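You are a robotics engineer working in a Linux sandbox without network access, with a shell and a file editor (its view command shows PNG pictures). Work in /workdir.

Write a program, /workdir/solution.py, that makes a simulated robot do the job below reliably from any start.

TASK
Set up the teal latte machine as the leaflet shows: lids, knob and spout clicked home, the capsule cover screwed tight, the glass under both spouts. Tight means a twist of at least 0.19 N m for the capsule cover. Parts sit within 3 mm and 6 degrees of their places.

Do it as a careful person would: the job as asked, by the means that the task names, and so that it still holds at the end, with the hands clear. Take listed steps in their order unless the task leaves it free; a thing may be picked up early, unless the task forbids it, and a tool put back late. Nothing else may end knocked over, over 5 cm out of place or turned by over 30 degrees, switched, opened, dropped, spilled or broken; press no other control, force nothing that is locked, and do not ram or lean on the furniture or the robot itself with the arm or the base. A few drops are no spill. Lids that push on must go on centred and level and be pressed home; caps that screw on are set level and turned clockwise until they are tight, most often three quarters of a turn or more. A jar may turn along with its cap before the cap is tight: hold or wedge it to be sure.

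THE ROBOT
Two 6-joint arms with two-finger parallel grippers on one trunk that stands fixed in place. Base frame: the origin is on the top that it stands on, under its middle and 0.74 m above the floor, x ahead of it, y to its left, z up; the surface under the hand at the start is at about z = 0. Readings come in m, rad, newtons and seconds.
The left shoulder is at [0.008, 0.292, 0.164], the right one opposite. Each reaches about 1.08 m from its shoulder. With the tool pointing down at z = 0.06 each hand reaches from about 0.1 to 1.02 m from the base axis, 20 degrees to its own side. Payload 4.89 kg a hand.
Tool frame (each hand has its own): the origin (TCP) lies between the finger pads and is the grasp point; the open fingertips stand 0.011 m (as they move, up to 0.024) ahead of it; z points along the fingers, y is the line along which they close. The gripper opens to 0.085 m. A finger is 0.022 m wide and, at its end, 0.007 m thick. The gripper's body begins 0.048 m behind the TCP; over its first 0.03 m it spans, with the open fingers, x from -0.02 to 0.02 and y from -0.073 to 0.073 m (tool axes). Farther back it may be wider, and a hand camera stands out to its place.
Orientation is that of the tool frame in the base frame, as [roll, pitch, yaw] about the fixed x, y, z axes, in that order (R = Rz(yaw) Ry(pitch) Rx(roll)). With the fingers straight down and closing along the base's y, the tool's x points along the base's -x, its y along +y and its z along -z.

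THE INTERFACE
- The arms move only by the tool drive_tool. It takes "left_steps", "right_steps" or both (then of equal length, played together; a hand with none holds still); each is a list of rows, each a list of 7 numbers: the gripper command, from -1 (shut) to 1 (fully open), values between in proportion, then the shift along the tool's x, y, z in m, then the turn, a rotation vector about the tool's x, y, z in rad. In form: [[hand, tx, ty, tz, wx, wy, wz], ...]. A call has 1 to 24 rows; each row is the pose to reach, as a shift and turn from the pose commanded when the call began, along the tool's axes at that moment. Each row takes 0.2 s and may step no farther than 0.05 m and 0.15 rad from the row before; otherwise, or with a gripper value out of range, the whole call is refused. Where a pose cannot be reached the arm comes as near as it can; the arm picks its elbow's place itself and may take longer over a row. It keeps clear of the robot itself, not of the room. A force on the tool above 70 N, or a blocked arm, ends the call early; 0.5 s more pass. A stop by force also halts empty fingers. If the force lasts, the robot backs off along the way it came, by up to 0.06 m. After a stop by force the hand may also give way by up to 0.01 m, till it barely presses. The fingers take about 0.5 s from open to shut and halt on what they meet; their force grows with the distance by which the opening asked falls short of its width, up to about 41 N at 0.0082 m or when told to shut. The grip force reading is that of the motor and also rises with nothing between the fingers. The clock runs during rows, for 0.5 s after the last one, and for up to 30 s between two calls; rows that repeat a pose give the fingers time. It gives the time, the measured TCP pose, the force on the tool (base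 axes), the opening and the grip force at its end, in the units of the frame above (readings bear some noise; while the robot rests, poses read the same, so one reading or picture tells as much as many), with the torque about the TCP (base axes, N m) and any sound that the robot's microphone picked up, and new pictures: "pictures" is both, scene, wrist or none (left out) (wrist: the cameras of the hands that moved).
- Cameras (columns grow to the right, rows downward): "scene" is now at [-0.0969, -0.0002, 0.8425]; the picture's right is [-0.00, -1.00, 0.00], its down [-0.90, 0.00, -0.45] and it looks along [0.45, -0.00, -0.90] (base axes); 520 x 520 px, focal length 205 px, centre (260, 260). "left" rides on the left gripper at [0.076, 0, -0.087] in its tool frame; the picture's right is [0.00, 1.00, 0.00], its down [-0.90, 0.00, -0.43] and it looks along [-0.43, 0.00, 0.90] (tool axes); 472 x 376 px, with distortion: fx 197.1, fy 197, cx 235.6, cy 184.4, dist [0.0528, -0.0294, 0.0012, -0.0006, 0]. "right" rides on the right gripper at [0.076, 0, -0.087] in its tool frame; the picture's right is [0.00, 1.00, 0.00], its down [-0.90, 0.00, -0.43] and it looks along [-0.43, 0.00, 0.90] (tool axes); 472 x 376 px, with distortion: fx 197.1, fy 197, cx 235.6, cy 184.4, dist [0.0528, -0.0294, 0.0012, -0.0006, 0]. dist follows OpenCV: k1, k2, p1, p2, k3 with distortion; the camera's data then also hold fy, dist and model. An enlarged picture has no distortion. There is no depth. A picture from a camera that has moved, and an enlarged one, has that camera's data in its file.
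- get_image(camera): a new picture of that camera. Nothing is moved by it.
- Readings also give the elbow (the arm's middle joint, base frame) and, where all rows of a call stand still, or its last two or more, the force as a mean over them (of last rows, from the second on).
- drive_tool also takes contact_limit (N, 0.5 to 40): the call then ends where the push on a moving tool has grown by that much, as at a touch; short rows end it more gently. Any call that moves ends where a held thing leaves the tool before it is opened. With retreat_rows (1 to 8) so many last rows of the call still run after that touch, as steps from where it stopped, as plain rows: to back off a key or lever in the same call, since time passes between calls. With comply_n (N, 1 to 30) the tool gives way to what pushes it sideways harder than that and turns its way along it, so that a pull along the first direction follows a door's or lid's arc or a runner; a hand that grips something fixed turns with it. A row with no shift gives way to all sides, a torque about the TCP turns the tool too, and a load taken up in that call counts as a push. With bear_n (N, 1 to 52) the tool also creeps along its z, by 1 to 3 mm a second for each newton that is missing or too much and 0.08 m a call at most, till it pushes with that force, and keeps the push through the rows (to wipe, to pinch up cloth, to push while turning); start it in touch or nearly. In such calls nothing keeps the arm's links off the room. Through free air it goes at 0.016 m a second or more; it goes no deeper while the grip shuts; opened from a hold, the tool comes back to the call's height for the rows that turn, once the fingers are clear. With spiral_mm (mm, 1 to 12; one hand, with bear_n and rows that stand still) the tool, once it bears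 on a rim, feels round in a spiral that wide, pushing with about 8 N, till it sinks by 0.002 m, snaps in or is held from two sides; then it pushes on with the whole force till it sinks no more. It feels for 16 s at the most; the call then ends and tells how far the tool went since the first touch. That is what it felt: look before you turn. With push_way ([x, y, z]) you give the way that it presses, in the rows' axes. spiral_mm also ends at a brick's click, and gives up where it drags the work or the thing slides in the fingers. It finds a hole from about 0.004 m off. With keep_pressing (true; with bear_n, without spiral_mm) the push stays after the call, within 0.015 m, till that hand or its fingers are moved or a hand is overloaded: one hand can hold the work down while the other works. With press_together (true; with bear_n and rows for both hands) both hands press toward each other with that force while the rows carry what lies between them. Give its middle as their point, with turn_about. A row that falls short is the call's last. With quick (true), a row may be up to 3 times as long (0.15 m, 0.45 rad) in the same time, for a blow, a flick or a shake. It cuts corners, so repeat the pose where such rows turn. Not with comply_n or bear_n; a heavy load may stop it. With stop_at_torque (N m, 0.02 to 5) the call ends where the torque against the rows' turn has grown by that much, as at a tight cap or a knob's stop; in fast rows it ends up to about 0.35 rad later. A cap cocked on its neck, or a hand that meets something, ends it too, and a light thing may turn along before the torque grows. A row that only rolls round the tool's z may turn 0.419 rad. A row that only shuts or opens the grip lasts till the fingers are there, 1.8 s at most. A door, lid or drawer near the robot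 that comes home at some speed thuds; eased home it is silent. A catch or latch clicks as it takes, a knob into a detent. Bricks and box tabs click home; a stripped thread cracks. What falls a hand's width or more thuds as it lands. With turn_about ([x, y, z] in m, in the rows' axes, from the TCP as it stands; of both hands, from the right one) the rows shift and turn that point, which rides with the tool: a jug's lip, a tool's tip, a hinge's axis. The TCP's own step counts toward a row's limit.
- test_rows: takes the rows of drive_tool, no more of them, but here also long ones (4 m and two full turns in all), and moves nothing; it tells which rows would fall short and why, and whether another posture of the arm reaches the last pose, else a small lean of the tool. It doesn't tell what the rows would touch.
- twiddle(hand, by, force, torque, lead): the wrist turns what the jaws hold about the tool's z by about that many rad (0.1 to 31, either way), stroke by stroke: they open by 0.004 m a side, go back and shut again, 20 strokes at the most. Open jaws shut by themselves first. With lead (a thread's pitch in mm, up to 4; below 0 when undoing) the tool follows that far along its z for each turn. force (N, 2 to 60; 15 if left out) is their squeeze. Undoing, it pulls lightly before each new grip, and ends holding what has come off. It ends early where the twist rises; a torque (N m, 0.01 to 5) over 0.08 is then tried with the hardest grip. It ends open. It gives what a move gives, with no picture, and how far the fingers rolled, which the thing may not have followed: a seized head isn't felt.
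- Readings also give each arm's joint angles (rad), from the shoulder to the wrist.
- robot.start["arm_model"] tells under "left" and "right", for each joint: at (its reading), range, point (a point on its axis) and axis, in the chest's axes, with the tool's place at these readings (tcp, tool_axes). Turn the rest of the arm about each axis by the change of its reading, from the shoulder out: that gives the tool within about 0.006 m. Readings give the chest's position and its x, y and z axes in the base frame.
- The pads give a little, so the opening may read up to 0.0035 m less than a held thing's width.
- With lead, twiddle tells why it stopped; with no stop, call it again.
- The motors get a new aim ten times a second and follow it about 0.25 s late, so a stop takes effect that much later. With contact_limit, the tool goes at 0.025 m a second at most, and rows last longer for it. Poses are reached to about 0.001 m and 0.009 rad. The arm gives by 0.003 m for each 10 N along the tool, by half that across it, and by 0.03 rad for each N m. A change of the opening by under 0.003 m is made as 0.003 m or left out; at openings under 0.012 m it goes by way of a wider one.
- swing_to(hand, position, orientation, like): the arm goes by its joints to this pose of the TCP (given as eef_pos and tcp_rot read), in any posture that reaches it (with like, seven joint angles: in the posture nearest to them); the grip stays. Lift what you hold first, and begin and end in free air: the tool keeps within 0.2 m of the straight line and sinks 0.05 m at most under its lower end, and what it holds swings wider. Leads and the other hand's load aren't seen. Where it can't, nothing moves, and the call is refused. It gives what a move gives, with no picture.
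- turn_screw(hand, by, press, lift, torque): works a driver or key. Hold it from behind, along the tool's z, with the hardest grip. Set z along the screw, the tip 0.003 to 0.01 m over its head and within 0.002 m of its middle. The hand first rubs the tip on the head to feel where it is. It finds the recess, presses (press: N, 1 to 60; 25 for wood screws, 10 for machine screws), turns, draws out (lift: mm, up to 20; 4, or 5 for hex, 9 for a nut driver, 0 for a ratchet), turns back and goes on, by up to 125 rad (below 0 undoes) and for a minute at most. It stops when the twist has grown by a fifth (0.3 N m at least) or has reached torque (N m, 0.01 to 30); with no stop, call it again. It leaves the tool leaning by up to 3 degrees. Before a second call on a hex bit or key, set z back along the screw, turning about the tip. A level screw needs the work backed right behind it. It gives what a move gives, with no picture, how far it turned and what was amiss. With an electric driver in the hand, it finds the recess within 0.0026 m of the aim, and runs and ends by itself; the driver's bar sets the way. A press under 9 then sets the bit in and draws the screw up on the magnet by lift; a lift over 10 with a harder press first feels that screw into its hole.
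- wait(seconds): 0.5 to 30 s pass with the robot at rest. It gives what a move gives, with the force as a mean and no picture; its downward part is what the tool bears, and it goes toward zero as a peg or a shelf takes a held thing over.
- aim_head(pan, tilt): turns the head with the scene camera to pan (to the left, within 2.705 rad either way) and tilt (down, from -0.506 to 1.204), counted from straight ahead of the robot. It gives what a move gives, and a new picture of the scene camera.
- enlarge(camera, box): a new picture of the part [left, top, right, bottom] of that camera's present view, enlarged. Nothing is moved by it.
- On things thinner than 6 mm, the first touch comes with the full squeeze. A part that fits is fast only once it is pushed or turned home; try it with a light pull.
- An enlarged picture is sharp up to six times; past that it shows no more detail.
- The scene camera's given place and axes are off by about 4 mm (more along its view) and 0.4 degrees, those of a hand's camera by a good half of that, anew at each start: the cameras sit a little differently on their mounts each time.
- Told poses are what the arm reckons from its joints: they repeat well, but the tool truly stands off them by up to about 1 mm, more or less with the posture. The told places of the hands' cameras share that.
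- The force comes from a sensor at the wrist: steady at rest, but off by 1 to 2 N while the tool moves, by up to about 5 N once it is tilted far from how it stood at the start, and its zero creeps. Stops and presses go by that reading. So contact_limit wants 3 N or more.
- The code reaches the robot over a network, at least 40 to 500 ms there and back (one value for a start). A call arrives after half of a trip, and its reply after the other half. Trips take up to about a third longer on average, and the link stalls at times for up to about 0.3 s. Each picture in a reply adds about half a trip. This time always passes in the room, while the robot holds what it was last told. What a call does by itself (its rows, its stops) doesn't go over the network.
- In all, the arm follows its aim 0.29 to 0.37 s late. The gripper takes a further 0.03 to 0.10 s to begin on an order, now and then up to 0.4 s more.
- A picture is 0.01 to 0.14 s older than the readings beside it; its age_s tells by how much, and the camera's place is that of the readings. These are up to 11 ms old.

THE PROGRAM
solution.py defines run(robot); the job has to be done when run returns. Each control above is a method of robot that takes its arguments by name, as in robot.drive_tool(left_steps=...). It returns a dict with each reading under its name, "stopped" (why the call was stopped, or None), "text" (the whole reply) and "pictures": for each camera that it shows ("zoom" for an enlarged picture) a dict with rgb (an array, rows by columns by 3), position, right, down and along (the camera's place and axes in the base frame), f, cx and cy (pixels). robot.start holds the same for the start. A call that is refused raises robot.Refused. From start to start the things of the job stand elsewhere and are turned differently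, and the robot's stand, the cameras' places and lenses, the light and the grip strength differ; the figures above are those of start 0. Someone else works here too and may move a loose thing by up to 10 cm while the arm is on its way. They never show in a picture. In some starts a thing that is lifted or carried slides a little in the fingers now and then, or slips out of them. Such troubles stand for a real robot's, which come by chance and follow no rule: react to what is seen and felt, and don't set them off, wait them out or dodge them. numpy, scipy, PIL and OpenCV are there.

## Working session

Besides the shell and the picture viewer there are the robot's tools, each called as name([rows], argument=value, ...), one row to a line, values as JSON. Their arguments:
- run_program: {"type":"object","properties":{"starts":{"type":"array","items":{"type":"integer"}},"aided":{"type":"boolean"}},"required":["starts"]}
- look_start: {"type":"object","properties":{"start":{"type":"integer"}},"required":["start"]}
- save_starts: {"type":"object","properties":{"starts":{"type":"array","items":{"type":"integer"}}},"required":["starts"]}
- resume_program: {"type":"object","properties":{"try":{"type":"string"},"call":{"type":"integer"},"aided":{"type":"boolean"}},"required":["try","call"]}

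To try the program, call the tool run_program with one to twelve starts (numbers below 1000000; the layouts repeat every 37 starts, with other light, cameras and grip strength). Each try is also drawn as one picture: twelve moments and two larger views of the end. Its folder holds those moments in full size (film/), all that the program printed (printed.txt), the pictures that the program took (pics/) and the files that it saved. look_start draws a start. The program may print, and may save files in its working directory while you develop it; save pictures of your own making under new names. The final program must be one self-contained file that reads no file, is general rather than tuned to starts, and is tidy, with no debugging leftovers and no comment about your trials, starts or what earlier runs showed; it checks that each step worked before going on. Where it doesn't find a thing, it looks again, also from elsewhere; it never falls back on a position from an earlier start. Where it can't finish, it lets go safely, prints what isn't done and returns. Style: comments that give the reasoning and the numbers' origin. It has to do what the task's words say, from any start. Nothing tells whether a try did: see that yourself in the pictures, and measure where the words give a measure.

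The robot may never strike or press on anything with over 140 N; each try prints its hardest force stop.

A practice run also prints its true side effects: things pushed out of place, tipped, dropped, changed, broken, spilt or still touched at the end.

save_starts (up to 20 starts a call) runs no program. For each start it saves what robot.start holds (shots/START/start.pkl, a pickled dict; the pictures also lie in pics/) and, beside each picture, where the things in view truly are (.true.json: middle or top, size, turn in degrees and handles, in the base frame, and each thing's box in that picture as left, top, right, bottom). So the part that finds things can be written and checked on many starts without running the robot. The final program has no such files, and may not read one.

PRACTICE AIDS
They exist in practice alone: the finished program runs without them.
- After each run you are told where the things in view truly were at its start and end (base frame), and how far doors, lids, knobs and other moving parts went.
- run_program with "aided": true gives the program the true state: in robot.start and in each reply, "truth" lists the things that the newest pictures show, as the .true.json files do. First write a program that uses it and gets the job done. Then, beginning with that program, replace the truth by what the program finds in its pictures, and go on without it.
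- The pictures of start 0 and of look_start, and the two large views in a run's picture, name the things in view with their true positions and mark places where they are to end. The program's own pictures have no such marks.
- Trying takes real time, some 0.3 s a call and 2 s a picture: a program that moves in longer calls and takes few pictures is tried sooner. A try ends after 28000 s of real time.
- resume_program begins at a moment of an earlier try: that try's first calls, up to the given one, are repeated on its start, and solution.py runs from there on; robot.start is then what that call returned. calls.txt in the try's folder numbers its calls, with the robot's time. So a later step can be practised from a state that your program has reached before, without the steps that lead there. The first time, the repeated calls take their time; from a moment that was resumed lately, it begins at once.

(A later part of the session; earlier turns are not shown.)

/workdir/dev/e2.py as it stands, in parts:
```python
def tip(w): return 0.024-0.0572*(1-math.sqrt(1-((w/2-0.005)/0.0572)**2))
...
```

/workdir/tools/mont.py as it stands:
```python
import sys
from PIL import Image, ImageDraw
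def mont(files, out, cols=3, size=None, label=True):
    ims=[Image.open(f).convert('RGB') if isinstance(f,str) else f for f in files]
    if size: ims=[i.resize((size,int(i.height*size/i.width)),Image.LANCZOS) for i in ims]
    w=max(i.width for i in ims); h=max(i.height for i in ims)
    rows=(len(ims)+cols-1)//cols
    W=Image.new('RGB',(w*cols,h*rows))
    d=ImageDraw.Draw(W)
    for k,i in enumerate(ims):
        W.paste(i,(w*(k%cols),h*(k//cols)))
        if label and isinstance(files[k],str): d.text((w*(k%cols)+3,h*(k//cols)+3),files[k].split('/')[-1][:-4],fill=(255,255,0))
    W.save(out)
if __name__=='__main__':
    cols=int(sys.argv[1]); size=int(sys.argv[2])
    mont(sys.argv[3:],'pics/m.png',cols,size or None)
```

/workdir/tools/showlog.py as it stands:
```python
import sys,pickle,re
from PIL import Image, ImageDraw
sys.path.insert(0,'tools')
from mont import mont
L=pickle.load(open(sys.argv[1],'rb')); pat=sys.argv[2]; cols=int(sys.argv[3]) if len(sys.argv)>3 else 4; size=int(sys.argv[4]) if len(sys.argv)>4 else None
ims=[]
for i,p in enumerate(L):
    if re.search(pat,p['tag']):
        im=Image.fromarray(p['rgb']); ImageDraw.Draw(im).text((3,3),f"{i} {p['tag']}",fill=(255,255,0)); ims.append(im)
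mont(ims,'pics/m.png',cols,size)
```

View /workdir/pics/m.png

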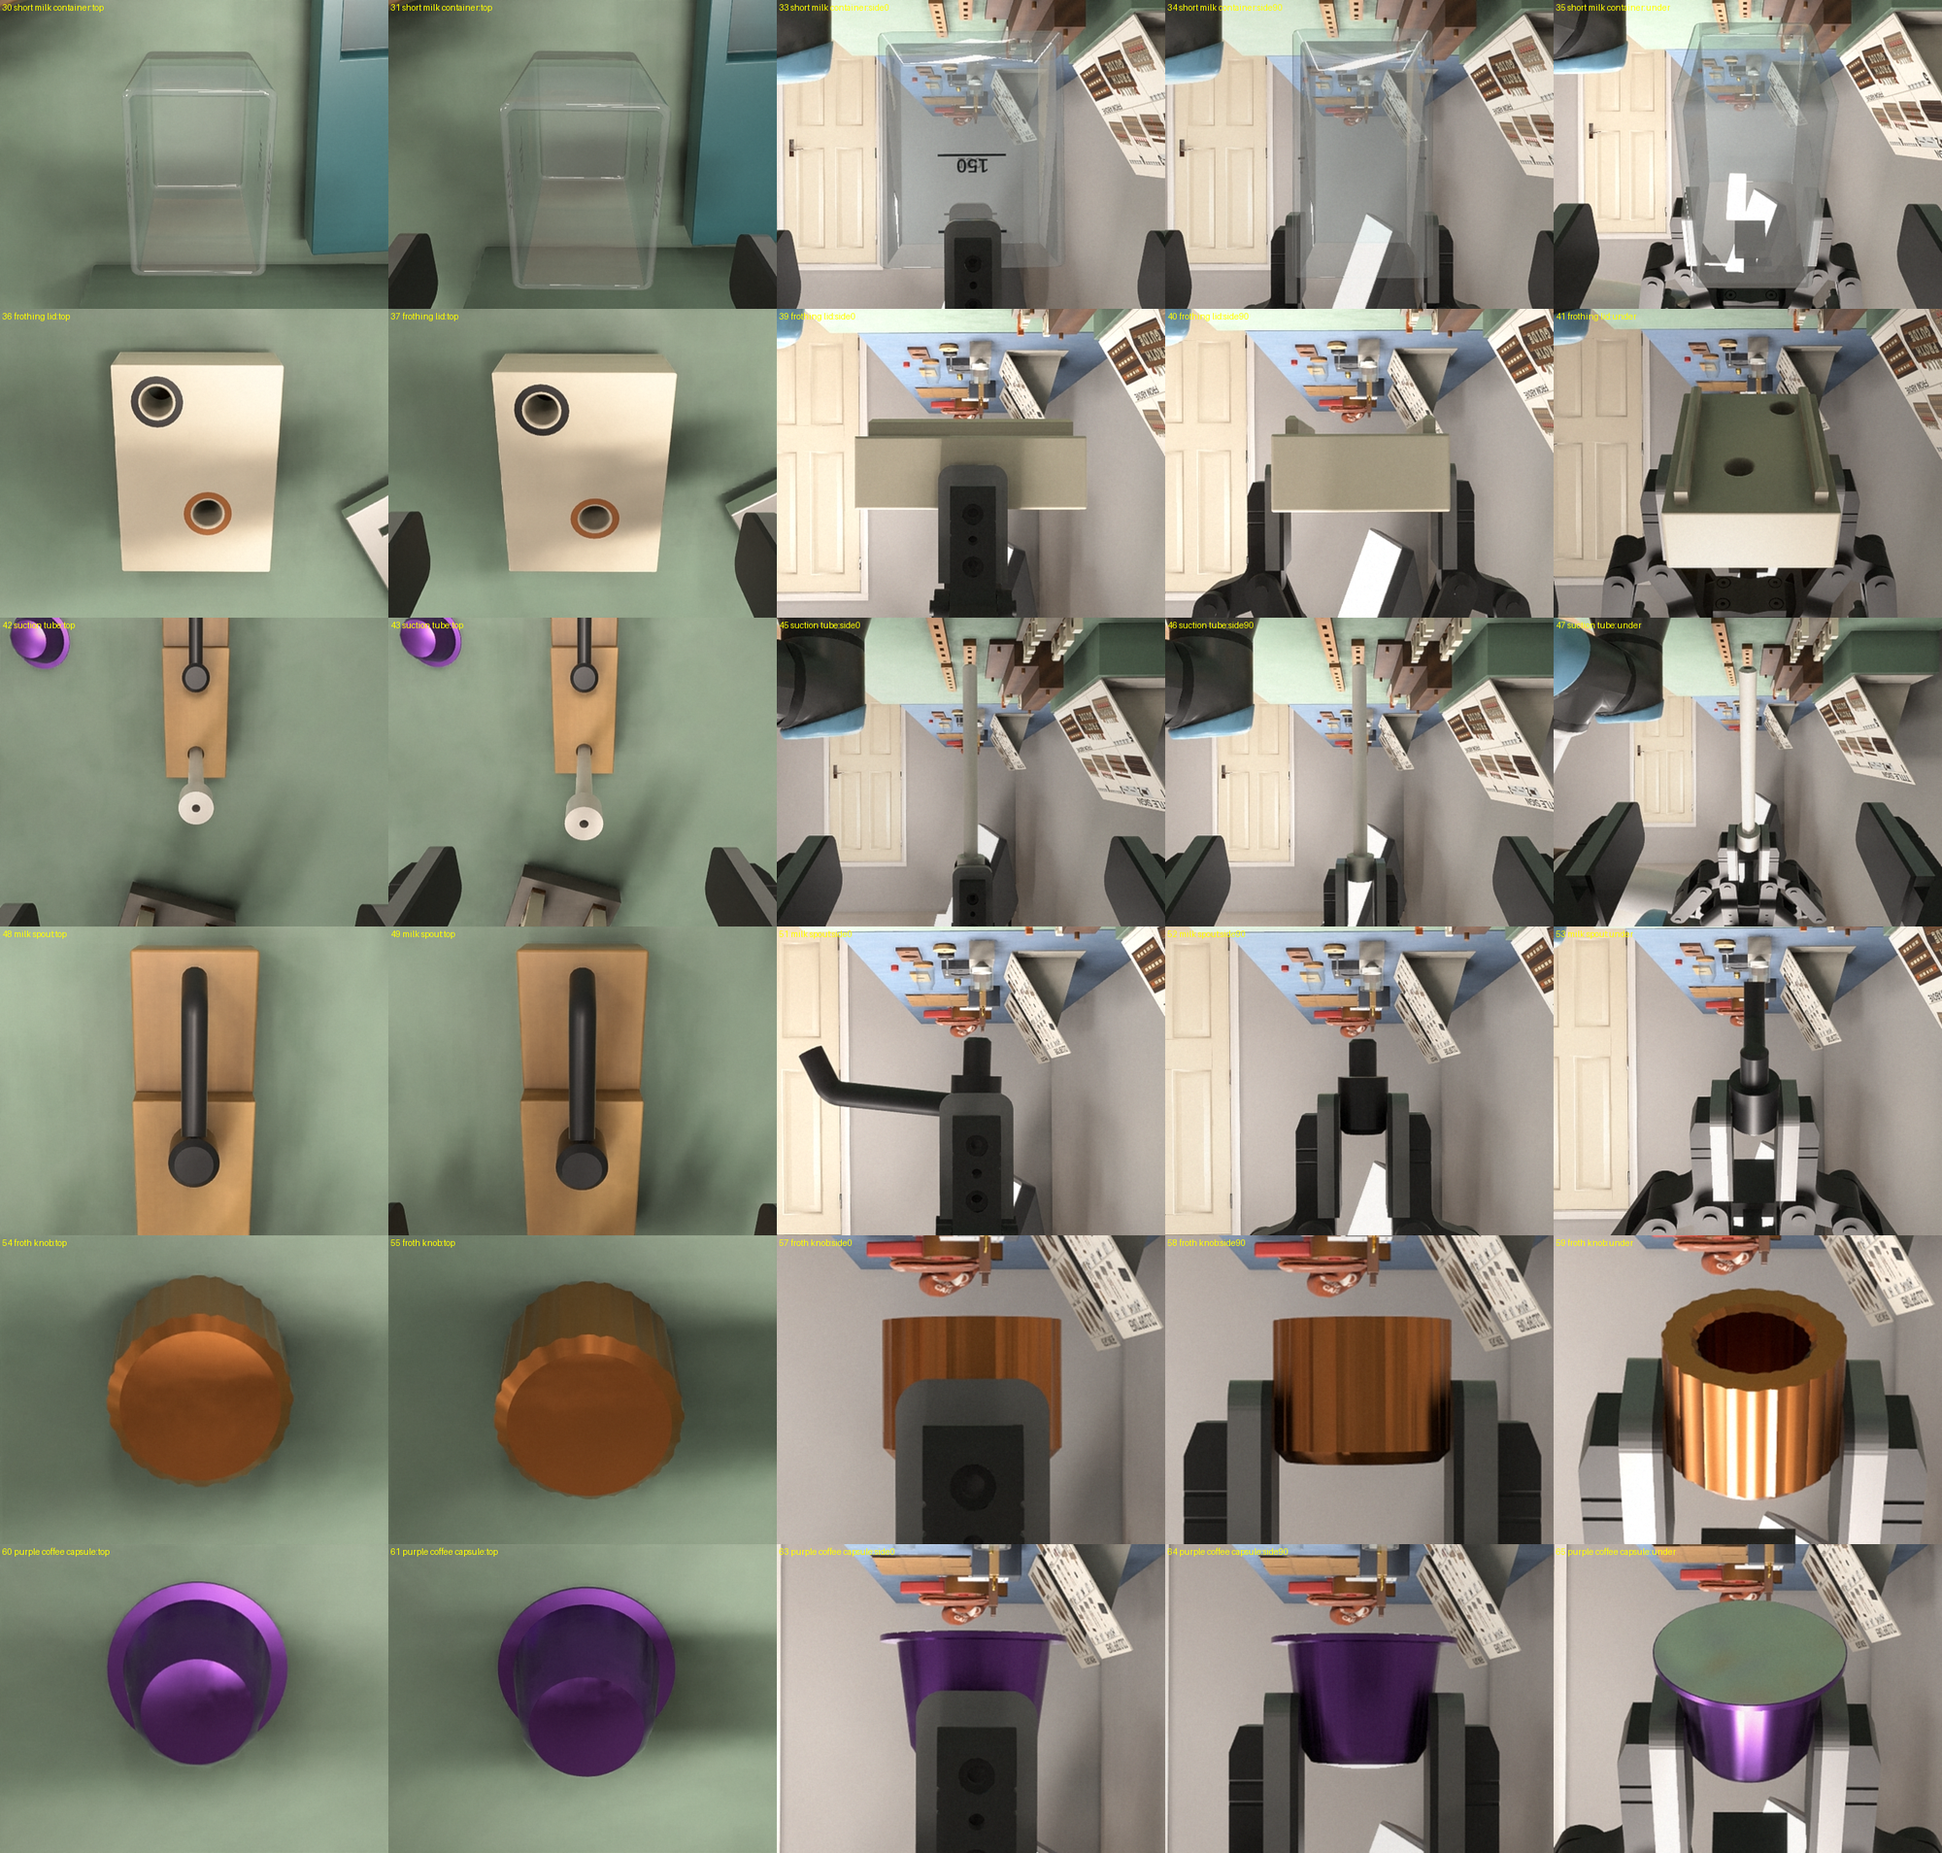

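```bash
cd /workdir; cat > tools/tri.py <<'EOF'
import json,numpy as np,math
def cam(f):
    j=json.load(open(f)); return j
def ray(j,u,v):
    d=np.array(j['right'])*(u-j['cx'])/j['f']+np.array(j['down'])*(v-j['cy'])/j['f']+np.array(j['along']); return np.array(j['position']),d/np.linalg.norm(d)
def tri(obs):
    A=np.zeros((3,3));b=np.zeros(3)
    for j,u,v in obs:
        o,d=ray(j,u,v);P=np.eye(3)-np.outer(d,d);A+=P;b+=P@o
    return np.linalg.solve(A,b)
def onz(j,u,v,z):
    o,d=ray(j,u,v); return o+d*(z-o[2])/d[2]
if __name__=='__main__':
    D='runs/003_start5/pics/'
    a,b,c,d=[cam(D+f'{n}_zoom.json') for n in('006','020','041','034')]
    print(a)
    def M(p):
        t=math.radians(-87);q=p-[0.407,0.072,0];return np.round(1000*np.array([q[0]*math.cos(t)+q[1]*math.sin(t),-q[0]*math.sin(t)+q[1]*math.cos(t),q[2]]),1)
    P={'base FR':[(a,42,99),(b,96,290),(c,25,91)],'base BL':[(a,405,274),(b,446,76)],'base FL':[(a,427,79),(c,447,75),(d,391,276)],'base BR':[(a,82,287),(d,22,99)],
    'milk FR':[(a,56,114),(b,112,286),(c,44,105)],'milk BL':[(a,166,177),(d,195,120),(c,165,164)],'milk BR':[(a,72,183),(b,172,312),(d,135,34)],'milk FL':[(a,160,109),(b,148,211),(d,254,81)],
    'water FL':[(a,405,177),(b,333,27),(c,406,164)],'water BL':[(a,397,239),(b,401,63),(c,391,211)],'water FR':[(a,297,182),(b,280,135),(c,295,168)],'water BR':[(a,297,243),(b,342,165)],
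    'bay R':[(a,190,91),(b,149,178),(c,187,85),(d,285,101)],'bay L':[(a,267,87),(b,178,113),(c,270,82),(d,320,160)],
    'head FR':[(a,162,230),(b,164,277),(c,167,302)],'head FL':[(a,296,225),(b,222,167),(c,291,299)],'head BL':[(a,296,296),(b,294,201),(c,288,336)],'head BR':[(a,168,300),(b,236,312),(c,173,339)],
    'basket':[(a,235,351),(b,315,290),(d,157,288)],'disc':[(a,345,204),(b,334,98),(c,344,179)],'tower BL':[(b,445,264),(d,130,430)][:1]}
    for k,o in P.items():
        if len(o)>1: print(k,M(tri(o)))
    for s,pts in ((0,[(163,196),(120,358),(300,361),(380,196)]),(3,[(1714-1560,198),(1610-1560,363),(2000-1560,455)]),(8,[(148,1237-1040),(107,1407-1040),(400,1408-1040)]),(4,[(148,706-520),(68,853-520)]),(9,[(658-520,1290-1040),(618-520,1478-1040)])):
        j=cam(f'shots/{s}/pics/000_scene.json'); print(s,[np.round(onz(j,u,v,0),3) for u,v in pts])
EOF
python3 tools/tri.py; python3 -c "
import pickle,numpy as np
np.set_printoptions(precision=4,suppress=True)
for s in (0,5,9):
  S=pickle.load(open(f'shots/{s}/start.pkl','rb'))
  for h in ('left','right'):
    m=S['arm_model'][h]; P=np.array(m['point']); A=np.array(m['axis']); q=m['at']
    print(h,q,'sh',np.dot(P[1]-P[0],A[1]),'up',np.linalg.norm(P[3]-P[1]-A[1]*np.dot(P[3]-P[1],A[1])),'el',np.dot(P[3]-P[0],A[1]),'fore',np.linalg.norm(P[4]-P[3]-A[1]*np.dot(P[4]-P[3],A[1])),'w1',np.dot(P[4]-P[0],A[1]),'w2',np.dot(P[5]-P[0],A[1]),'d5',np.dot(P[6]-P[5],A[5]),'d6',np.dot(np.array(m['tcp'])-P[5],A[6]),'p6',np.dot(P[6]-P[5],A[6]))
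"
```

```text
{'position': [0.2577, 0.0721, 0.3804], 'right': [0.0, 1.0, 0.0003], 'down': [0.903, -0.0001, 0.4296], 'along': [0.4296, 0.0002, -0.903], 'f': 466.9, 'cx': 235.9, 'cy': 214.8, 'age_s': 0.032}
base FR [143.  -83.3  22.8]
base BL [-146.5   86.6   25.8]
base FL [-145.   -84.3   26.8]
base BR [143.4  84.1  26.8]
milk FR [133.8 -71.9  23.2]
milk BL [ 55.5 -18.4  28.7]
milk BR [134.3 -15.1  21.1]
milk FL [ 55.4 -72.4  26. ]
water FL [-136.7   -7.9   27.6]
water BL [-138.6   52.3   22.1]
water FR [-49.2  -5.4  24.4]
water BR [-50.4  52.1  21.6]
bay R [ 29.9 -84.1  25.3]
bay L [-26.9 -84.   24.5]
head FR [ 34.8 -43.3 171.9]
head FL [-32.  -42.6 171.8]
head BL [-32.4  -2.1 173.2]
head BR [ 37.1  -0.2 171.3]
basket [  1.9  26.8 182. ]
disc [-93.8  21.7  10.7]
0 [array([0.713, 0.525, 0.   ]), array([-0.082,  0.519,  0.   ]), array([-0.094, -0.148,  0.   ]), array([ 0.71 , -0.655,  0.   ])]
3 [array([0.721, 0.734, 0.   ]), array([-0.06 ,  0.711,  0.   ]), array([-0.032, -0.465,  0.   ])]
8 [array([0.634, 0.607, 0.   ]), array([-0.18,  0.58,  0.  ]), array([-0.187, -0.529,  0.   ])]
4 [array([0.53 , 0.703, 0.   ]), array([-0.137,  0.681,  0.   ])]
9 [array([0.716, 0.512, 0.   ]), array([-0.08 ,  0.522,  0.   ])]
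left [0.38834, 0.23946, 0.0, 1.24372, 1.4837, 1.57115, 0.38834] sh -0.13799235999999998 up 0.4250225722669329 el -0.006967079999999972 fore 0.39199599440383787 w1 -0.006986349999999974 w2 -0.13400274999999998 d5 0.09995621999999997 d6 -0.24205733 p6 -0.09995725999999999
right [-0.15359, -0.13369, 0.0, 1.65126, 1.51826, 1.57167, -0.15376] sh 0.13801877999999995 up 0.42498884807176956 el 0.007016220000000003 fore 0.3919681872762931 w1 0.0070034400000000005 w2 0.13400604 d5 -0.09992043 d6 0.24207329 p6 0.09997313999999999
left [0.01169, -0.14888, 0.0, 1.63276, 1.48283, 1.57097, 0.01152] sh -0.13800492 up 0.4250008461770019 el -0.007037639999999973 fore 0.39201186869431265 w1 -0.006968339999999976 w2 -0.13397319 d5 0.10000414999999999 d6 -0.24210018000000003 p6 -0.09999998000000002
right [0.00698, 0.25499, 0.0, 1.47288, 1.72788, 1.5708, 0.00681] sh 0.13800700000000002 up 0.42503690781175946 el 0.006950299999999985 fore 0.3920316567470608 w1 0.006939899999999964 w2 0.13394619999999996 d5 -0.10000489999999998 d6 0.24209999999999998 p6 0.09999999999999998
left [0.43406, 0.04538, 0.0, 1.47585, 1.51948, 1.56975, 0.43581] sh -0.13798296 up 0.42503934134678323 el -0.007016549999999961 fore 0.3919649979260968 w1 -0.006996529999999985 w2 -0.13397219 d5 0.09999405999999997 d6 -0.242019 p6 -0.10001837000000001
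right [-0.51592, -0.04939, 0.0, 1.47952, 1.42942, 1.56975, -0.51627] sh 0.13798173 up 0.4250219579629406 el 0.007052509999999964 fore 0.3920089383141523 w1 0.007004740000000011 w2 0.13400927 d5 -0.10002172999999996 d6 0.24203629999999998 p6 0.10003603999999996
```

```bash
cd /workdir; mkdir -p src
cat > src/a_geom.py <<'EOF'
import itertools
import math

import cv2
import numpy as np
from scipy.spatial.transform import Rotation

MM = 1e-3
DEG = math.pi / 180
UP = np.array([0., 0., 1.])


# ------------------------------------------------------------------ poses
# A pose is a 4 x 4 matrix; lengths are in m, angles in rad.

def shift(x=0., y=0., z=0.):
    T = np.eye(4)
    T[:3, 3] = x, y, z
    return T


def turn(x=0., y=0., z=0.):
    """The pose that turns by this rotation vector."""
    T = np.eye(4)
    T[:3, :3] = cv2.Rodrigues(np.array([x, y, z], float))[0]
    return T


def nudge(v):
    """Shift v[:3] and rotation vector v[3:] as one pose."""
    return shift(*v[:3]) @ turn(*v[3:6])


def standing(x, y, yaw, z=0.):
    return shift(x, y, z) @ turn(z=yaw)


def inv(T):
    U = np.eye(4)
    U[:3, :3] = T[:3, :3].T
    U[:3, 3] = -T[:3, :3].T @ T[:3, 3]
    return U


def apply(T, points):
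    return np.asarray(points, float) @ T[:3, :3].T + T[:3, 3]


def rotvec(T):
    return Rotation.from_matrix(T[:3, :3]).as_rotvec()


def yaw_of(T):
    return math.atan2(T[1, 0], T[0, 0])


def lean_of(T):
    """Angle between a pose's z and the vertical."""
    return math.acos(min(1., max(-1., T[2, 2])))


def wrap(angle, period=2 * math.pi):
    return (angle + period / 2) % period - period / 2


def norm(v):
    return float(np.linalg.norm(v))


def unit(v):
    return v / np.maximum(np.linalg.norm(v, axis=-1, keepdims=True), 1e-12)

EOF
cat > src/b_shape.py <<'EOF'

# ----------------------------------------------------------------- shapes

def rounded(a, b, r, facets):
    """Corners, anticlockwise, of a rectangle of half sizes a, b with corner radius r."""
    r = max(r, 1e-4)
    steps = np.linspace(0, 1, facets + 1) if facets else np.array([.5])
    out = []
    for quarter, (sx, sy) in enumerate(((1, 1), (-1, 1), (-1, -1), (1, -1))):
        t = (quarter + steps) * math.pi / 2
        out.append(np.c_[sx * (a - r) + r * np.cos(t), sy * (b - r) + r * np.sin(t)])
    return np.vstack(out)


class Shape:
    """The edges of a thing as a camera sees them, and the convex solids that hide edges.

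    Sizes are given in mm. Each edge sample has a point, a tangent and the normals of
    the two faces that meet there. A crease shows if either face is turned to the
    camera; any other edge only where it is the outline. 'tone' tells, where it is
    known, whether the left of the tangent (seen from above) is the lighter side.
    """
    SPACING = 2.5

    def __init__(self, clear=False):
        self.clear = clear
        self.samples = np.zeros((0, 15))
        self.solids = []

    def _edges(self, starts, ends, normals_a, normals_b, crease, at, tone=0):
        rows = []
        for p, q, a, b, sharp in zip(starts, ends, normals_a, normals_b, crease):
            length = norm(q - p)
            if length < .4:
                continue
            count = max(1, round(length / self.SPACING))
            turned = at[:3, :3] @ np.c_[(q - p) / length, a, b]
            for k in range(count):
                point = apply(at, (p + (q - p) * (k + .5) / count) * MM)
                rows.append([*point, *turned.T.ravel(), sharp, tone, min(1., length / self.SPACING)])
        if rows:
            self.samples = np.vstack([self.samples, rows])

    def body(self, a, b, r, levels, at=(0, 0), frame=None, edges=True, sharp_above=50):
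        """A convex body: a rounded rectangle, drawn in by an inset at each level (z, inset)."""
        at = (np.eye(4) if frame is None else frame) @ shift(at[0] * MM, at[1] * MM)
        facets = 10 if r == a == b else 3 if r else 0
        rings = [np.c_[rounded(a - d, b - d, r - d, facets), np.full(4 * facets + 4, z)]
                 for z, d in levels]
        if r == a == b:
            rings = [np.delete(ring, np.s_[facets::facets + 1], 0) for ring in rings]
        side = unit(np.roll(rings[0], -1, 0) - rings[0])
        up = np.tile(UP, (len(side), 1))
        faces = [-up] + [unit(np.cross(side, hi - lo)) for lo, hi in zip(rings, rings[1:])] + [up]
        planes = np.vstack([np.c_[n, -(n * ring).sum(1) * MM] for n, ring in zip(faces[1:-1], rings)]
                           + [[0, 0, -1, levels[0][0] * MM], [0, 0, 1, -levels[-1][0] * MM]])
        if not self.clear:
            self.solids.append(planes @ inv(at))
        if not edges:
            return self
        limit = math.cos(sharp_above * DEG)
        for ring, below, above in zip(rings, faces, faces[1:]):
            self._edges(ring, np.roll(ring, -1, 0), below, above, (below * above).sum(1) < limit, at)
        for lo, hi, face in zip(rings, rings[1:], faces[1:]):
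            before = np.roll(face, 1, 0)
            self._edges(lo, hi, before, face, (before * face).sum(1) < limit, at)
        return self

    def box(self, a, b, z0, z1, at=(0, 0), **more):
        return self.body(a, b, 0, [(z0, 0), (z1, 0)], at, **more)

    def drum(self, r, levels, at=(0, 0), **more):
        return self.body(r, r, r, levels, at, **more)

    def mark(self, a, b, r, z, at=(0, 0), tone=0):
        """A closed line on a face that looks up; tone +1 if it is lighter inside, -1 if darker."""
        ring = rounded(a, b, r, 10 if r == a == b else 3 if r else 0)
        return self.line(np.vstack([ring, ring[:1]]) + at, z, tone)

    def ring(self, r, z, at=(0, 0), tone=0):
        return self.mark(r, r, r, z, at, tone)

    def line(self, corners, z, tone=0):
        points = np.c_[corners, np.full(len(corners), z)].astype(float)
        up = np.tile(UP, (len(points) - 1, 1))
        self._edges(points[:-1], points[1:], up, up, np.ones(len(up)), np.eye(4), tone)
        return self

    def shown(self, eye):
        """Which samples show from this point of the shape's own frame."""
        s = self.samples
        sight = eye - s[:, :3]
        a, b = (s[:, 6:9] * sight).sum(1) > 0, (s[:, 9:12] * sight).sum(1) > 0
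        mask = np.where(s[:, 12] > 0, a | b | self.clear, a != b)
        mask[mask] = ~self.hides(s[mask, :3], eye, -.3 * MM)
        return mask

    def hides(self, points, eye, grow):
        """Which points lie behind the solids, when these are grown by so much."""
        hidden = np.zeros(len(points), bool)
        for planes in self.solids:
            start = points @ planes[:, :3].T + (planes[:, 3] - grow)
            end = planes[:, :3] @ eye + planes[:, 3] - grow
            with np.errstate(divide='ignore', invalid='ignore'):
                t = start / (start - end)
            enter = np.where(start > 0, np.where(end < 0, t, 2.), 0.).max(1)
            leave = np.where((end > 0) & (start <= 0), t, 1.).min(1)
            hidden |= enter < leave
        return hidden

EOF
cat > src/d_view.py <<'EOF'

# ----------------------------------------------------- pictures and fitting

class View:
    """One undistorted picture with its camera.

    'told' is the camera's pose as the robot gives it; 'mount' (shared by all views of
    that camera) holds the correction for how it really sits. 'screens' lists the
    (shape, pose) pairs that may hide things in this picture.
    """

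    def __init__(self, picture, mount, screens=()):
        rgb = picture['rgb']
        self.f, self.centre = picture['f'], np.array([picture['cx'], picture['cy']]) - .5
        if 'dist' in picture:
            K = np.array([[self.f, 0, self.centre[0]], [0, self.f, self.centre[1]], [0, 0, 1]])
            rgb = cv2.undistort(rgb, K, np.array(picture['dist'], float))
        self.rgb = rgb
        self.size = np.array(rgb.shape[1::-1])
        axes = np.array([picture['right'], picture['down'], picture['along']], float).T
        self.told = shift(*picture['position'])
        self.told[:3, :3] = Rotation.from_matrix(axes).as_matrix()
        self.mount, self.screens = mount, list(screens)
        self._slopes = {}

    @property
    def pose(self):
        return self.told @ nudge(self.mount)

    def pixels(self, in_camera):
        return in_camera[..., :2] / np.maximum(in_camera[..., 2:], 1e-3) * self.f + self.centre

    def project(self, points):
        return self.pixels(apply(inv(self.pose), points))

    def inside(self, pixels, border=3):
        return ((pixels > border) & (pixels < self.size - 1 - border)).all(-1)

    def slopes(self, blur):
        """Colour gradients (x and y for r, g, b) at this blur, in units of their own grain."""
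        if blur not in self._slopes:
            # The logarithm makes an edge equally strong in light and in shade.
            image = cv2.GaussianBlur(np.log(self.rgb.astype(np.float32) + 25), (0, 0), blur)
            both = np.dstack([cv2.Sobel(image, -1, 1, 0), cv2.Sobel(image, -1, 0, 1)])
            grain = np.percentile(np.linalg.norm(both[::3, ::3], axis=2), 35)
            self._slopes[blur] = both / max(grain, .02 / blur)
        return self._slopes[blur]

    def response(self, pixels, normals, tone, blur):
        """How strong an edge across these normals is at these pixels (rows by columns)."""
        g = cv2.remap(self.slopes(blur), pixels.astype(np.float32), None, cv2.INTER_LINEAR)
        nx, ny = normals[..., :1], normals[..., 1:]
        across = g[..., :3] * nx + g[..., 3:] * ny
        along = g[..., 3:] * nx - g[..., :3] * ny
        strength = np.sqrt(np.maximum((across ** 2 - 2 * along ** 2).sum(-1), 0))
        return np.where(tone * across.sum(-1) < 0, 0, strength)

    def edges(self, shape, seen, screens=None):
        """The samples of a shape that show here, with their pixels and normals in the picture.

        'seen' is the shape's pose in the camera's frame.
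        """
        s = shape.samples[shape.shown(np.linalg.inv(seen)[:3, 3])]
        in_camera = apply(seen, s[:, :3])
        pixels = self.pixels(in_camera)
        step = self.pixels(apply(seen, s[:, :3] + 1e-4 * s[:, 3:6])) - pixels
        # An edge that runs towards the camera is foreshortened, and counts for less.
        share = np.minimum(np.linalg.norm(step, axis=1) * in_camera[:, 2] / self.f / 1e-4, 1)
        keep = self.inside(pixels) & (in_camera[:, 2] > .03) & (share > .25)
        for screen, pose in self.screens if screens is None else screens:
            if screen is not shape and keep.any():
                there = inv(pose) @ self.pose
                keep[keep] = ~screen.hides(apply(there, in_camera[keep]), there[:3, 3], 1.2 * MM)
        normals = unit(step[keep])[:, ::-1] * (1, -1)
        return s[keep], pixels[keep], normals, in_camera[keep, 2], (share * s[:, 14])[keep]


def firmness(strength):
    """0 for grain, towards 1 for any true edge: strong edges must not outvote faint ones."""
    return strength ** 2 / (strength ** 2 + 9)


def match(view, shape, seen, reach):
    """Pair each edge sample with the likeliest edge of the picture within reach (m) of it."""
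    s, pixels, normals, depth, weight = view.edges(shape, seen)
    if len(s) < 4:
        return None
    scale = view.f / np.median(depth)
    span = max(2.5, reach * scale)
    offsets = np.linspace(-span, span, 2 * min(30, int(2 * span)) + 1)
    probe = pixels[:, None] + normals[:, None] * offsets[:, None]
    strength = view.response(probe, normals[:, None], s[:, 13:14], 1.2 if span < 12 else 2.)
    left, middle, right = strength[:, :-2], strength[:, 1:-1], strength[:, 2:]
    merit = ((middle >= left) & (middle > right)) * firmness(middle) * middle ** .25
    merit = merit * np.exp(-(offsets[1:-1] / span) ** 2 * 1.5)
    row, best = np.arange(len(s)), merit.argmax(1)
    a, b, c = left[row, best], middle[row, best], right[row, best]
    peak = np.clip((a - c) / np.minimum(2 * (a - 2 * b + c), -1e-6), -.5, .5)
    offset = offsets[best + 1] + peak * (offsets[1] - offsets[0])
    return dict(points=s[:, :3], normals=normals, found=pixels + normals * offset[:, None],
                metres=depth / view.f, full=weight, offset=offset,
                weight=weight * firmness(b) * (merit[row, best] > 0))


def fit(terms, start, spread, reaches=(4, 2.5, 1.5, 1, .7, .7)):
    """Move the parameters till the shapes' edges lie on those of the pictures.

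    terms: (view, shape, function from the parameters to the shape's pose in the camera's
    frame). spread: how far each parameter is expected to be from its start. reaches: the
    shrinking search width, in mm. Gives the parameters, the share of the edges that were
    met, and the standard errors.
    """
    start, spread = np.array(start, float), np.array(spread, float)
    x = start.copy()
    error = spread
    for reach in reaches:
        pairs = [(view, seen, match(view, shape, seen(x), reach * MM)) for view, shape, seen in terms]
        pairs = [pair for pair in pairs if pair[2]]
        if not pairs:
            return x, 0., spread

        def gaps(x):
            return np.concatenate([((view.pixels(apply(seen(x), m['points'])) - m['found'])
                                    * m['normals']).sum(1) * m['metres'] for view, seen, m in pairs])

        weight, full, metres = (np.concatenate([m[key] for _, _, m in pairs])
                                for key in ('weight', 'full', 'metres'))
        gap = gaps(x)
        slope = np.array([(gaps(x + step) - gap) / 1e-3 for step in np.diag(spread * 1e-3)]).T
        # Neighbouring samples err together, hence the generous 0.6 mm for each.
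        noise = np.maximum(.6 * MM, metres)
        here, change = (x - start) / spread, np.zeros(len(x))
        for _ in range(6):
            width = np.maximum(reach * .3 * MM, .6 * metres)
            w = weight / (1 + ((gap + slope @ change) / width) ** 2) ** 2 / noise ** 2
            normal = slope.T @ (slope * w[:, None]) + np.eye(len(x))
            change = -np.linalg.solve(normal, slope.T @ (w * gap) + here)
        x = x + change * spread
        error = np.sqrt(np.diag(np.linalg.inv(normal))) * spread
    met = np.exp(-(gaps(x) / np.maximum(.7 * MM, 1.3 * metres)) ** 2)
    return x, float((weight * met).sum() / full.sum()), error

EOF
cat > tools/dv.py <<'EOF'
import sys,pickle,glob,os
sys.path.insert(0,'/workdir/tools')
for _f in sorted(glob.glob('/workdir/src/*.py')):
    exec(compile(open(_f).read(),_f,'exec'))
from mont import mont
from PIL import Image
np.set_printoptions(precision=2,suppress=True,linewidth=170)
def draw(view,items,scale=1,label='',reach=None):
    im=cv2.resize(view.rgb,None,fx=scale,fy=scale,interpolation=cv2.INTER_CUBIC).copy()
    for shape,seen in items:
        s,px,n,d,w=view.edges(shape,seen)
        for p in px:
            cv2.circle(im,tuple(np.round(((p+.5)*scale-.5)*8).astype(int)),6,(255,0,0),-1,cv2.LINE_AA,3)
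    cv2.putText(im,label,(3,12),0,.42,(255,255,0),1,cv2.LINE_AA)
    return Image.fromarray(im)
EOF
cat > dev/m1.py <<'EOF'
exec(open('/workdir/tools/dv.py').read())
L=pickle.load(open('runs/003_start5/log.pkl','rb'))
mount=np.zeros(6)
def fingers(p):
    T=np.eye(4); T[:3,3]=p['pose'][0]; T[:3,:3]=p['pose'][1]
    s=Shape()
    for sg in(-1,1): s.box(12,20,-60,12,(0,sg*61),edges=False)
    return s,T
occ=Shape().box(38.5,45,25,175,(1,42),edges=False).box(34.5,21,130,172,(1,-22),edges=False).drum(23,[(175,0),(183,0)],(1,27),edges=False)
pieces={
 'base':(Shape().mark(143,85,0,25),(0,0,25)),
 'foot':(Shape().line([(-143,-85),(-30,-85)],0).line([(30,-85),(143,-85)],0),(0,-85,0)),
 'milk':(Shape().mark(39,28.5,0,25,(95,-44)),(95,-44,25)),
 'water':(Shape().mark(44,28.5,0,25,(-93,22)),(-93,22,25)),
 'bay':(Shape().line([(-29,-85),(-29,-10)],25).line([(29,-85),(29,-10)],25),(0,-48,25)),
 'disc':(Shape().ring(7,11,(-93,22),1),(-93,22,11)),
 'rimo':(Shape().ring(22.5,183,(1,27),1),(1,27,183)),
 'rimi':(Shape().ring(20.5,183,(1,27),-1),(1,27,183)),
 'head':(Shape().mark(34.5,21,2,172,(1,-22)),(1,-22,172)),
}
V=[View(p,mount) for p in L if p['tag']=='machine' and p['kind']=='zoom']
PL=[p for p in L if p['tag']=='machine' and p['kind']=='zoom']
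M0=standing(.407,.072,-87*DEG)
for v,p in zip(V,PL): v.screens=[fingers(p),(occ,M0)]
low=[pieces[k][0] for k in ('base','milk','water','bay','disc','foot')]
def terms_for(scr):
    T=[]
    for v in V:
        for k,(s,c) in pieces.items():
            T.append((v,s,k,c))
    return T
import copy
V2=[copy.copy(v) for v in V]
for v in V2: v.screens=v.screens[:1]
def mk(free):
    T=[]
    for v,v2 in zip(V,V2):
        for i,(k,(s,c)) in enumerate(pieces.items()):
            def seen(x,v=v,i=i,c=np.array(c)*MM):
                A=np.eye(4)
                if free:
                    q=x[9+5*i:14+5*i]; A=shift(*(c+q[:3]))@np.diag([1+q[3],1+q[4],1,1])@shift(*-c)
                return inv(v.told@nudge(x[3:9]))@standing(*x[:3])@A
            T.append((v if s in low else v2,s,seen))
    return T
x0=np.r_[.407,.072,-87*DEG,np.zeros(6)]; sp=np.r_[.002,.002,.01,[.003]*3,[.005]*3]
x,q,e=fit(mk(False),x0,sp,(5,4,3,2,1.5))
print(x[:2]*1e3,x[2]/DEG,x[3:6]*1e3,x[6:9]/DEG,q)
n=len(pieces); sp2=np.r_[sp,np.tile([.003,.003,.003,.05,.05],n)]
sp2[9:11]=1e-6; sp2[12:14]=1e-6; sp2[9+5+2]=1e-6; sp2[9+5+1]=1e-6; sp2[9+5*6+2]=1e-6
x,q,e=fit(mk(True),np.r_[x,np.zeros(5*n)],sp2,(3,2,1.5,1,.7,.7))
print(x[:2]*1e3,x[2]/DEG,x[3:6]*1e3,x[6:9]/DEG,q)
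for i,(k,(s,c)) in enumerate(pieces.items()):
    qq=x[9+5*i:14+5*i]; half=np.ptp(s.samples[:,:2],axis=0)/2*1e3
    print(k,np.array(c)+qq[:3]*1e3,'half',half*(1+qq[3:]),'err',e[9+5*i:12+5*i]*1e3)
T=mk(True); n=len(pieces)
ims=[]
for j in (0,1,8,9,20,22):
    v=V[j]; im=draw(v,[],1.3,str(j)); a=np.array(im)
    for vv,s,seen in T[j*n:(j+1)*n]:
        for p in vv.edges(s,seen(x))[1]: cv2.circle(a,tuple(np.round(((p+.5)*1.3-.5)*8).astype(int)),6,(255,0,0),-1,cv2.LINE_AA,3)
    ims.append(Image.fromarray(a))
mont(ims,'pics/m.png',3)
EOF
time python3 dev/m1.py
```

```text
[406.74  70.65] -86.89825273249423 [ 0.29 -1.28 -0.95] [-0.18 -0.19 -0.13] 0.5228575991371618
[407.86  72.73] -86.75142293505874 [-0.22 -0.74  2.04] [-0.2  -0.11 -0.21] 0.7528793604807648
base [-0.   -0.   27.78] half [143.  85.] err [0.   0.   0.07]
foot [  0. -85.   0.] half [141.74   0.  ] err [3. 0. 0.]
milk [ 95.28 -45.02  27.12] half [38.74 28.39] err [0.08 0.06 0.15]
water [-90.86  21.    26.56] half [44.21 27.83] err [0.07 0.07 0.13]
bay [  2.99 -48.    27.72] half [28.99 36.25] err [0.05 3.   0.33]
disc [-91.12  20.14  12.7 ] half [7.94 8.02] err [0.1  0.12 0.27]
rimo [  3.13  25.35 183.  ] half [22.51 22.52] err [0.07 0.07 0.  ]
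rimi [  3.07  25.25 183.33] half [20.45 20.46] err [0.07 0.08 0.14]
head [  2.99 -23.58 173.23] half [33.91 20.88] err [0.06 0.05 0.1 ]
real	0m6.175s
user	0m6.641s
sys	0m0.292s
```

View /workdir/pics/m.png

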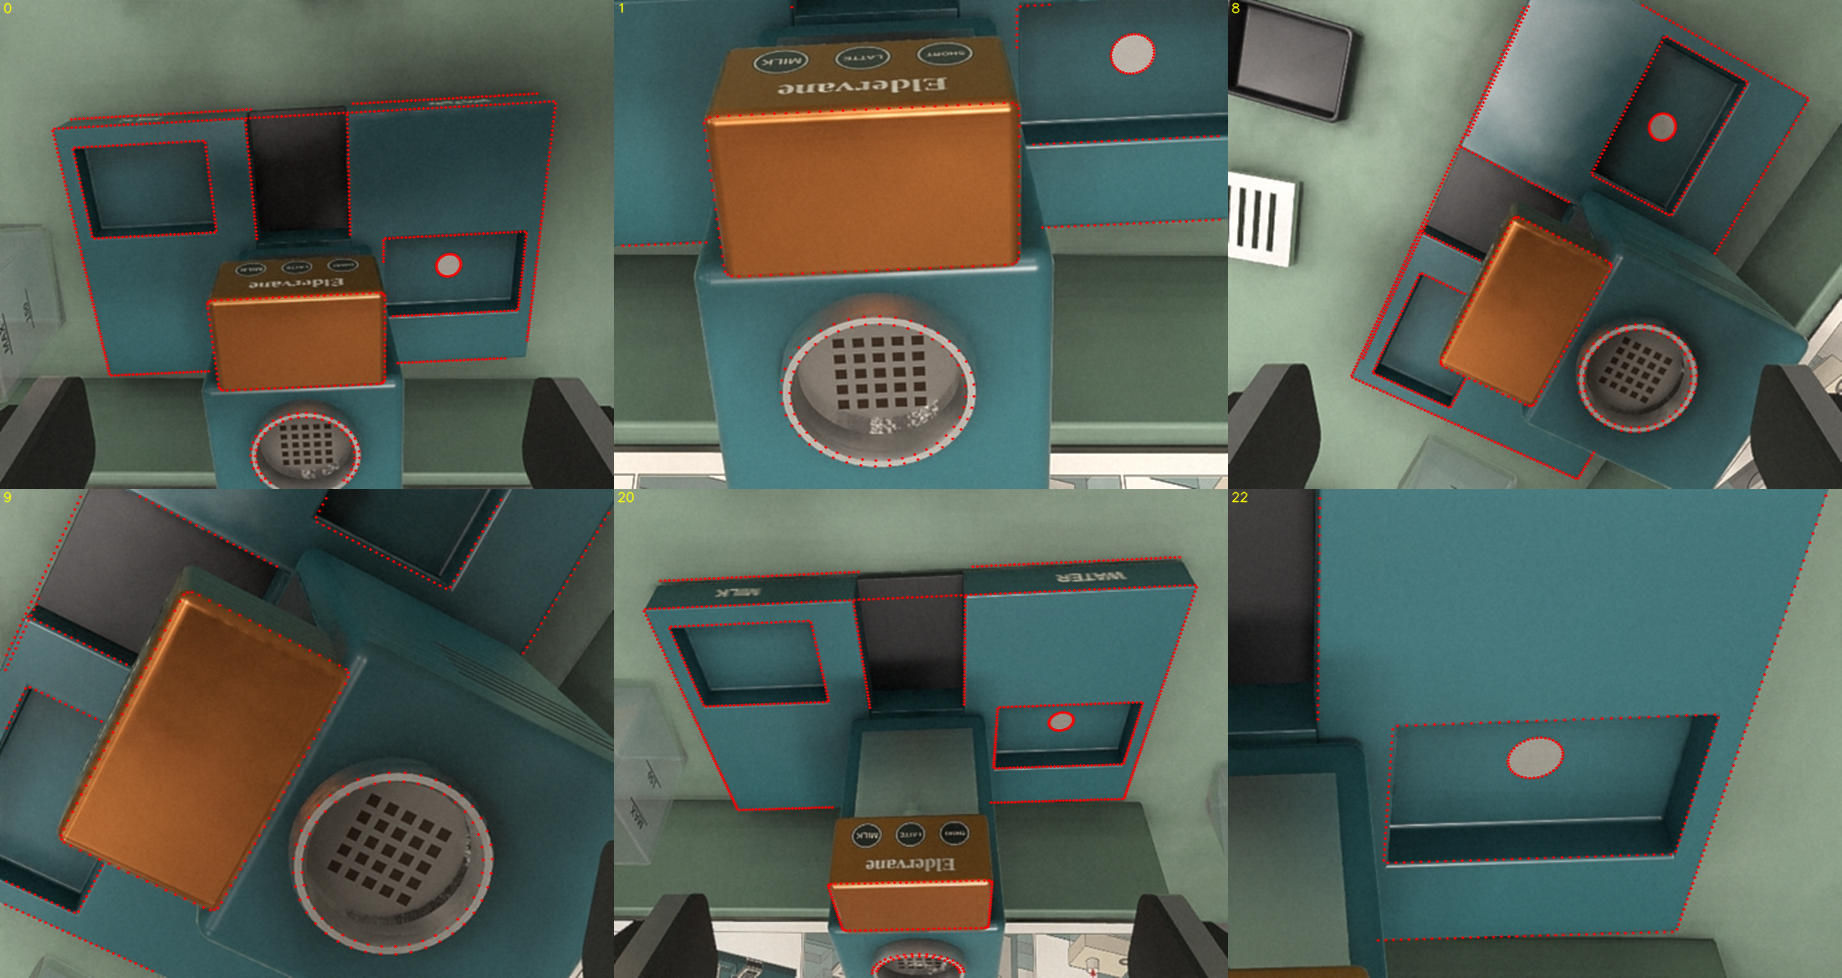

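```bash
cd /workdir; cat > tools/dims.py <<'EOF'
import copy
def dimfit(views,pieces,pose_of,x0,sp,fixed={},reaches=(2,1.5,1,.7,.7),show=(),cols=3,scale=1.3,out='pics/m.png'):
    """pieces: name->(shape,centre,screens fn)"""
    n=len(pieces); k0=len(x0); T=[]
    for j,v in enumerate(views):
        for i,(k,(s,c,scr)) in enumerate(pieces.items()):
            vv=copy.copy(v); vv.screens=v.screens+[(o,pose_of(np.array(x0),j,True)) for o in scr]
            def seen(x,j=j,i=i,c=np.array(c)*MM):
                q=x[k0+5*i:k0+5+5*i]
                return pose_of(x,j,False)@shift(*(c+q[:3]))@np.diag([1+q[3],1+q[4],1,1])@shift(*-c)
            T.append((vv,s,seen))
    sp2=np.r_[sp,np.tile([.002,.002,.002,.05,.05],n)]
    for i,k in enumerate(pieces):
        for a in fixed.get(k,''): sp2[k0+5*i+'xyzab'.index(a)]=1e-6
    x,q,e=fit(T,np.r_[x0,np.zeros(5*n)],sp2,reaches)
    for i,(k,(s,c,_)) in enumerate(pieces.items()):
        qq=x[k0+5*i:k0+5+5*i]; half=np.ptp(s.samples[:,:2],axis=0)/2*1e3
        ms=[match(vv,ss,se(x),.7e-3) for vv,ss,se in T[i::n]]; ms=[m for m in ms if m]
        w=sum((m['weight']*np.exp(-(m['offset']*m['metres']/.5e-3)**2)).sum() for m in ms)/max(1e-9,sum(m['full'].sum() for m in ms))
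        print(f'{k:10s}',np.array(c)+qq[:3]*1e3,'half',half*(1+qq[3:]),'err',e[k0+5*i:k0+3+5*i]*1e3,'met %.2f'%w)
    ims=[]
    for j in show:
        a=np.array(draw(views[j],[],scale,str(j)))
        for vv,s,seen in T[j*n:(j+1)*n]:
            for p in vv.edges(s,seen(x))[1]: cv2.circle(a,tuple(np.round(((p+.5)*scale-.5)*8).astype(int)),6,(255,0,0),-1,cv2.LINE_AA,3)
        ims.append(Image.fromarray(a))
    if ims and out: mont(ims,out,cols)
    return x[:k0],q,ims
def toolT(p):
    T=np.eye(4); T[:3,3]=p['pose'][0]; T[:3,:3]=p['pose'][1]; return T
EOF
cat > dev/m2.py <<'EOF'
exec(open('/workdir/tools/dv.py').read()); exec(open('/workdir/tools/dims.py').read())
L=pickle.load(open('runs/003_start5/log.pkl','rb'))
PL=[p for p in L if p['tag']=='machine' and p['kind']=='zoom']
mount=np.array([-.22e-3,-.74e-3,2e-3,-.2*DEG,-.11*DEG,-.21*DEG])
fing=Shape()
for sg in(-1,1): fing.box(12,20,-60,12,(0,sg*61),edges=False)
V=[View(p,mount,[(fing,toolT(p))]) for p in PL]
occ=Shape().box(40,42,28,175,(3,38),edges=False).box(35,21,130,174,(3,-23.5),edges=False).drum(23,[(175,0),(183,0)],(3,25),edges=False)
def walls(a,b,c,z0,z1):
    s=Shape()
    for sx,sy in((1,0),(-1,0),(0,1),(0,-1)):
        s.box(4 if sx else a+8,4 if sy else b+8,z0,z1,(c[0]+sx*(a+5),c[1]+sy*(b+5)),edges=False)
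    return s
sieve=Shape()
for i in range(-2,3):
    for j in range(-2,3): sieve.mark(1.4,1.4,0,175,(3+5*i,25+5*j),-1)
P={
 'base':(Shape().line([(32,-85),(143,-85),(143,85),(-143,85),(-143,-85),(-26,-85)],28),(0,0,28),[occ]),
 'foot':(Shape().line([(-143,-85),(-30,-85)],3).line([(35,-85),(143,-85)],3),(0,-85,3),[occ,Shape().box(143,85,3,28,edges=False)]),
 'milk':(Shape().mark(38.5,28,0,28,(95,-45)),(95,-45,28),[occ]),
 'milkfl':(Shape().mark(38.5,28,0,12,(95,-45)),(95,-45,12),[occ,walls(38.5,28,(95,-45),12,28)]),
 'water':(Shape().mark(43.5,28,0,28,(-91,20)),(-91,20,28),[occ]),
 'waterfl':(Shape().mark(43.5,28,0,12,(-91,20)),(-91,20,12),[occ,walls(43.5,28,(-91,20),12,28)]),
 'bay':(Shape().line([(-26,-85),(-26,-10)],28).line([(32,-85),(32,-10)],28),(3,-48,28),[occ]),
 'bayback':(Shape().line([(-26,-9),(32,-9)],28),(3,-9,28),[occ]),
 'bayfl':(Shape().line([(-26,-85),(32,-85)],4),(3,-85,4),[occ]),
 'bayflb':(Shape().line([(-26,-9),(32,-9)],4),(3,-9,4),[occ]),
 'disc':(Shape().ring(8,12.5,(-91,20),1),(-91,20,12.5),[occ]),
 'rimo':(Shape().ring(22.5,183,(3,25),1),(3,25,183),[]),
 'rimi':(Shape().ring(20.5,183,(3,25),-1),(3,25,183),[]),
 'sieve':(sieve,(3,25,175),[]),
 'head':(Shape().body(35,21,3,[(132,0),(172,0),(173.5,.6),(174.5,2)],(3,-24),sharp_above=100),(3,-24,174),[]),
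 'tower':(Shape().body(40,42,5,[(30,0),(172,0),(174,.8),(175,2.5)],(3,38),sharp_above=100),(3,38,175),[Shape().box(35,21,130,174,(3,-23.5),edges=False)]),
}
def pose_of(x,j,world):
    return standing(*x[:3]) if world else inv(V[j].told@nudge(x[3:9]))@standing(*x[:3])
x0=np.r_[.4078,.0727,-86.8*DEG,mount]; sp=np.r_[.002,.002,.01,[.003]*3,[.005]*3]
x,q,_=dimfit(V,P,pose_of,x0,sp,{'base':'xy','foot':'xyab','rimo':'z','bay':'yb','bayback':'xzab','bayfl':'xyab','bayflb':'xab'},(2.5,2,1.5,1,.7,.7),(1,2,9,12,21,23))
print(x[:2]*1e3,x[2]/DEG,x[3:6]*1e3,x[6:9]/DEG,q)
EOF
time python3 dev/m2.py
```

```text
base       [-0.    0.   28.22] half [142.39  84.63] err [0.   0.   0.11] met 0.69
foot       [  0. -85.   3.] half [141.74   0.  ] err [0. 0. 2.] met 0.00
milk       [ 94.86 -44.81  27.68] half [38.53 28.22] err [0.12 0.07 0.17] met 0.75
milkfl     [ 94.15 -45.28  14.96] half [37.62 27.3 ] err [0.15 0.07 0.22] met 0.70
water      [-90.81  20.43  27.56] half [43.43 28.04] err [0.1  0.08 0.15] met 0.67
waterfl    [-90.16  19.76  14.84] half [42.42 27.18] err [0.1  0.07 0.21] met 0.79
bay        [  2.98 -48.    28.41] half [28.84 36.25] err [0.05 0.   0.33] met 0.66
bayback    [ 3.   -8.05 28.  ] half [27.74  0.  ] err [0.   0.12 0.  ] met 0.56
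bayfl      [  3.   -85.     3.79] half [27.74  0.  ] err [0.   0.   0.36] met 0.47
bayflb     [ 3.   -9.08  3.96] half [27.74  0.  ] err [0.   0.66 1.06] met 0.11
disc       [-90.69  20.11  13.18] half [8.03 8.03] err [0.12 0.11 0.26] met 0.93
rimo       [  3.13  25.24 183.  ] half [22.39 22.4 ] err [0.06 0.08 0.  ] met 0.91
rimi       [  3.1   25.14 183.25] half [20.36 20.37] err [0.07 0.08 0.14] met 0.89
sieve      [  2.91  25.37 175.43] half [10.62 10.63] err [0.05 0.06 0.11] met 0.87
head       [  2.89 -23.39 174.6 ] half [33.97 20.94] err [0.06 0.06 0.1 ] met 0.61
tower      [  3.08  38.52 173.76] half [41.42 41.49] err [0.05 0.18 0.17] met 0.52
[407.74  72.72] -86.75687951913329 [-0.23 -0.5   3.3 ] [-0.17 -0.12 -0.2 ] 0.7841323250989122
real	0m9.493s
user	0m10.307s
sys	0m0.168s
```

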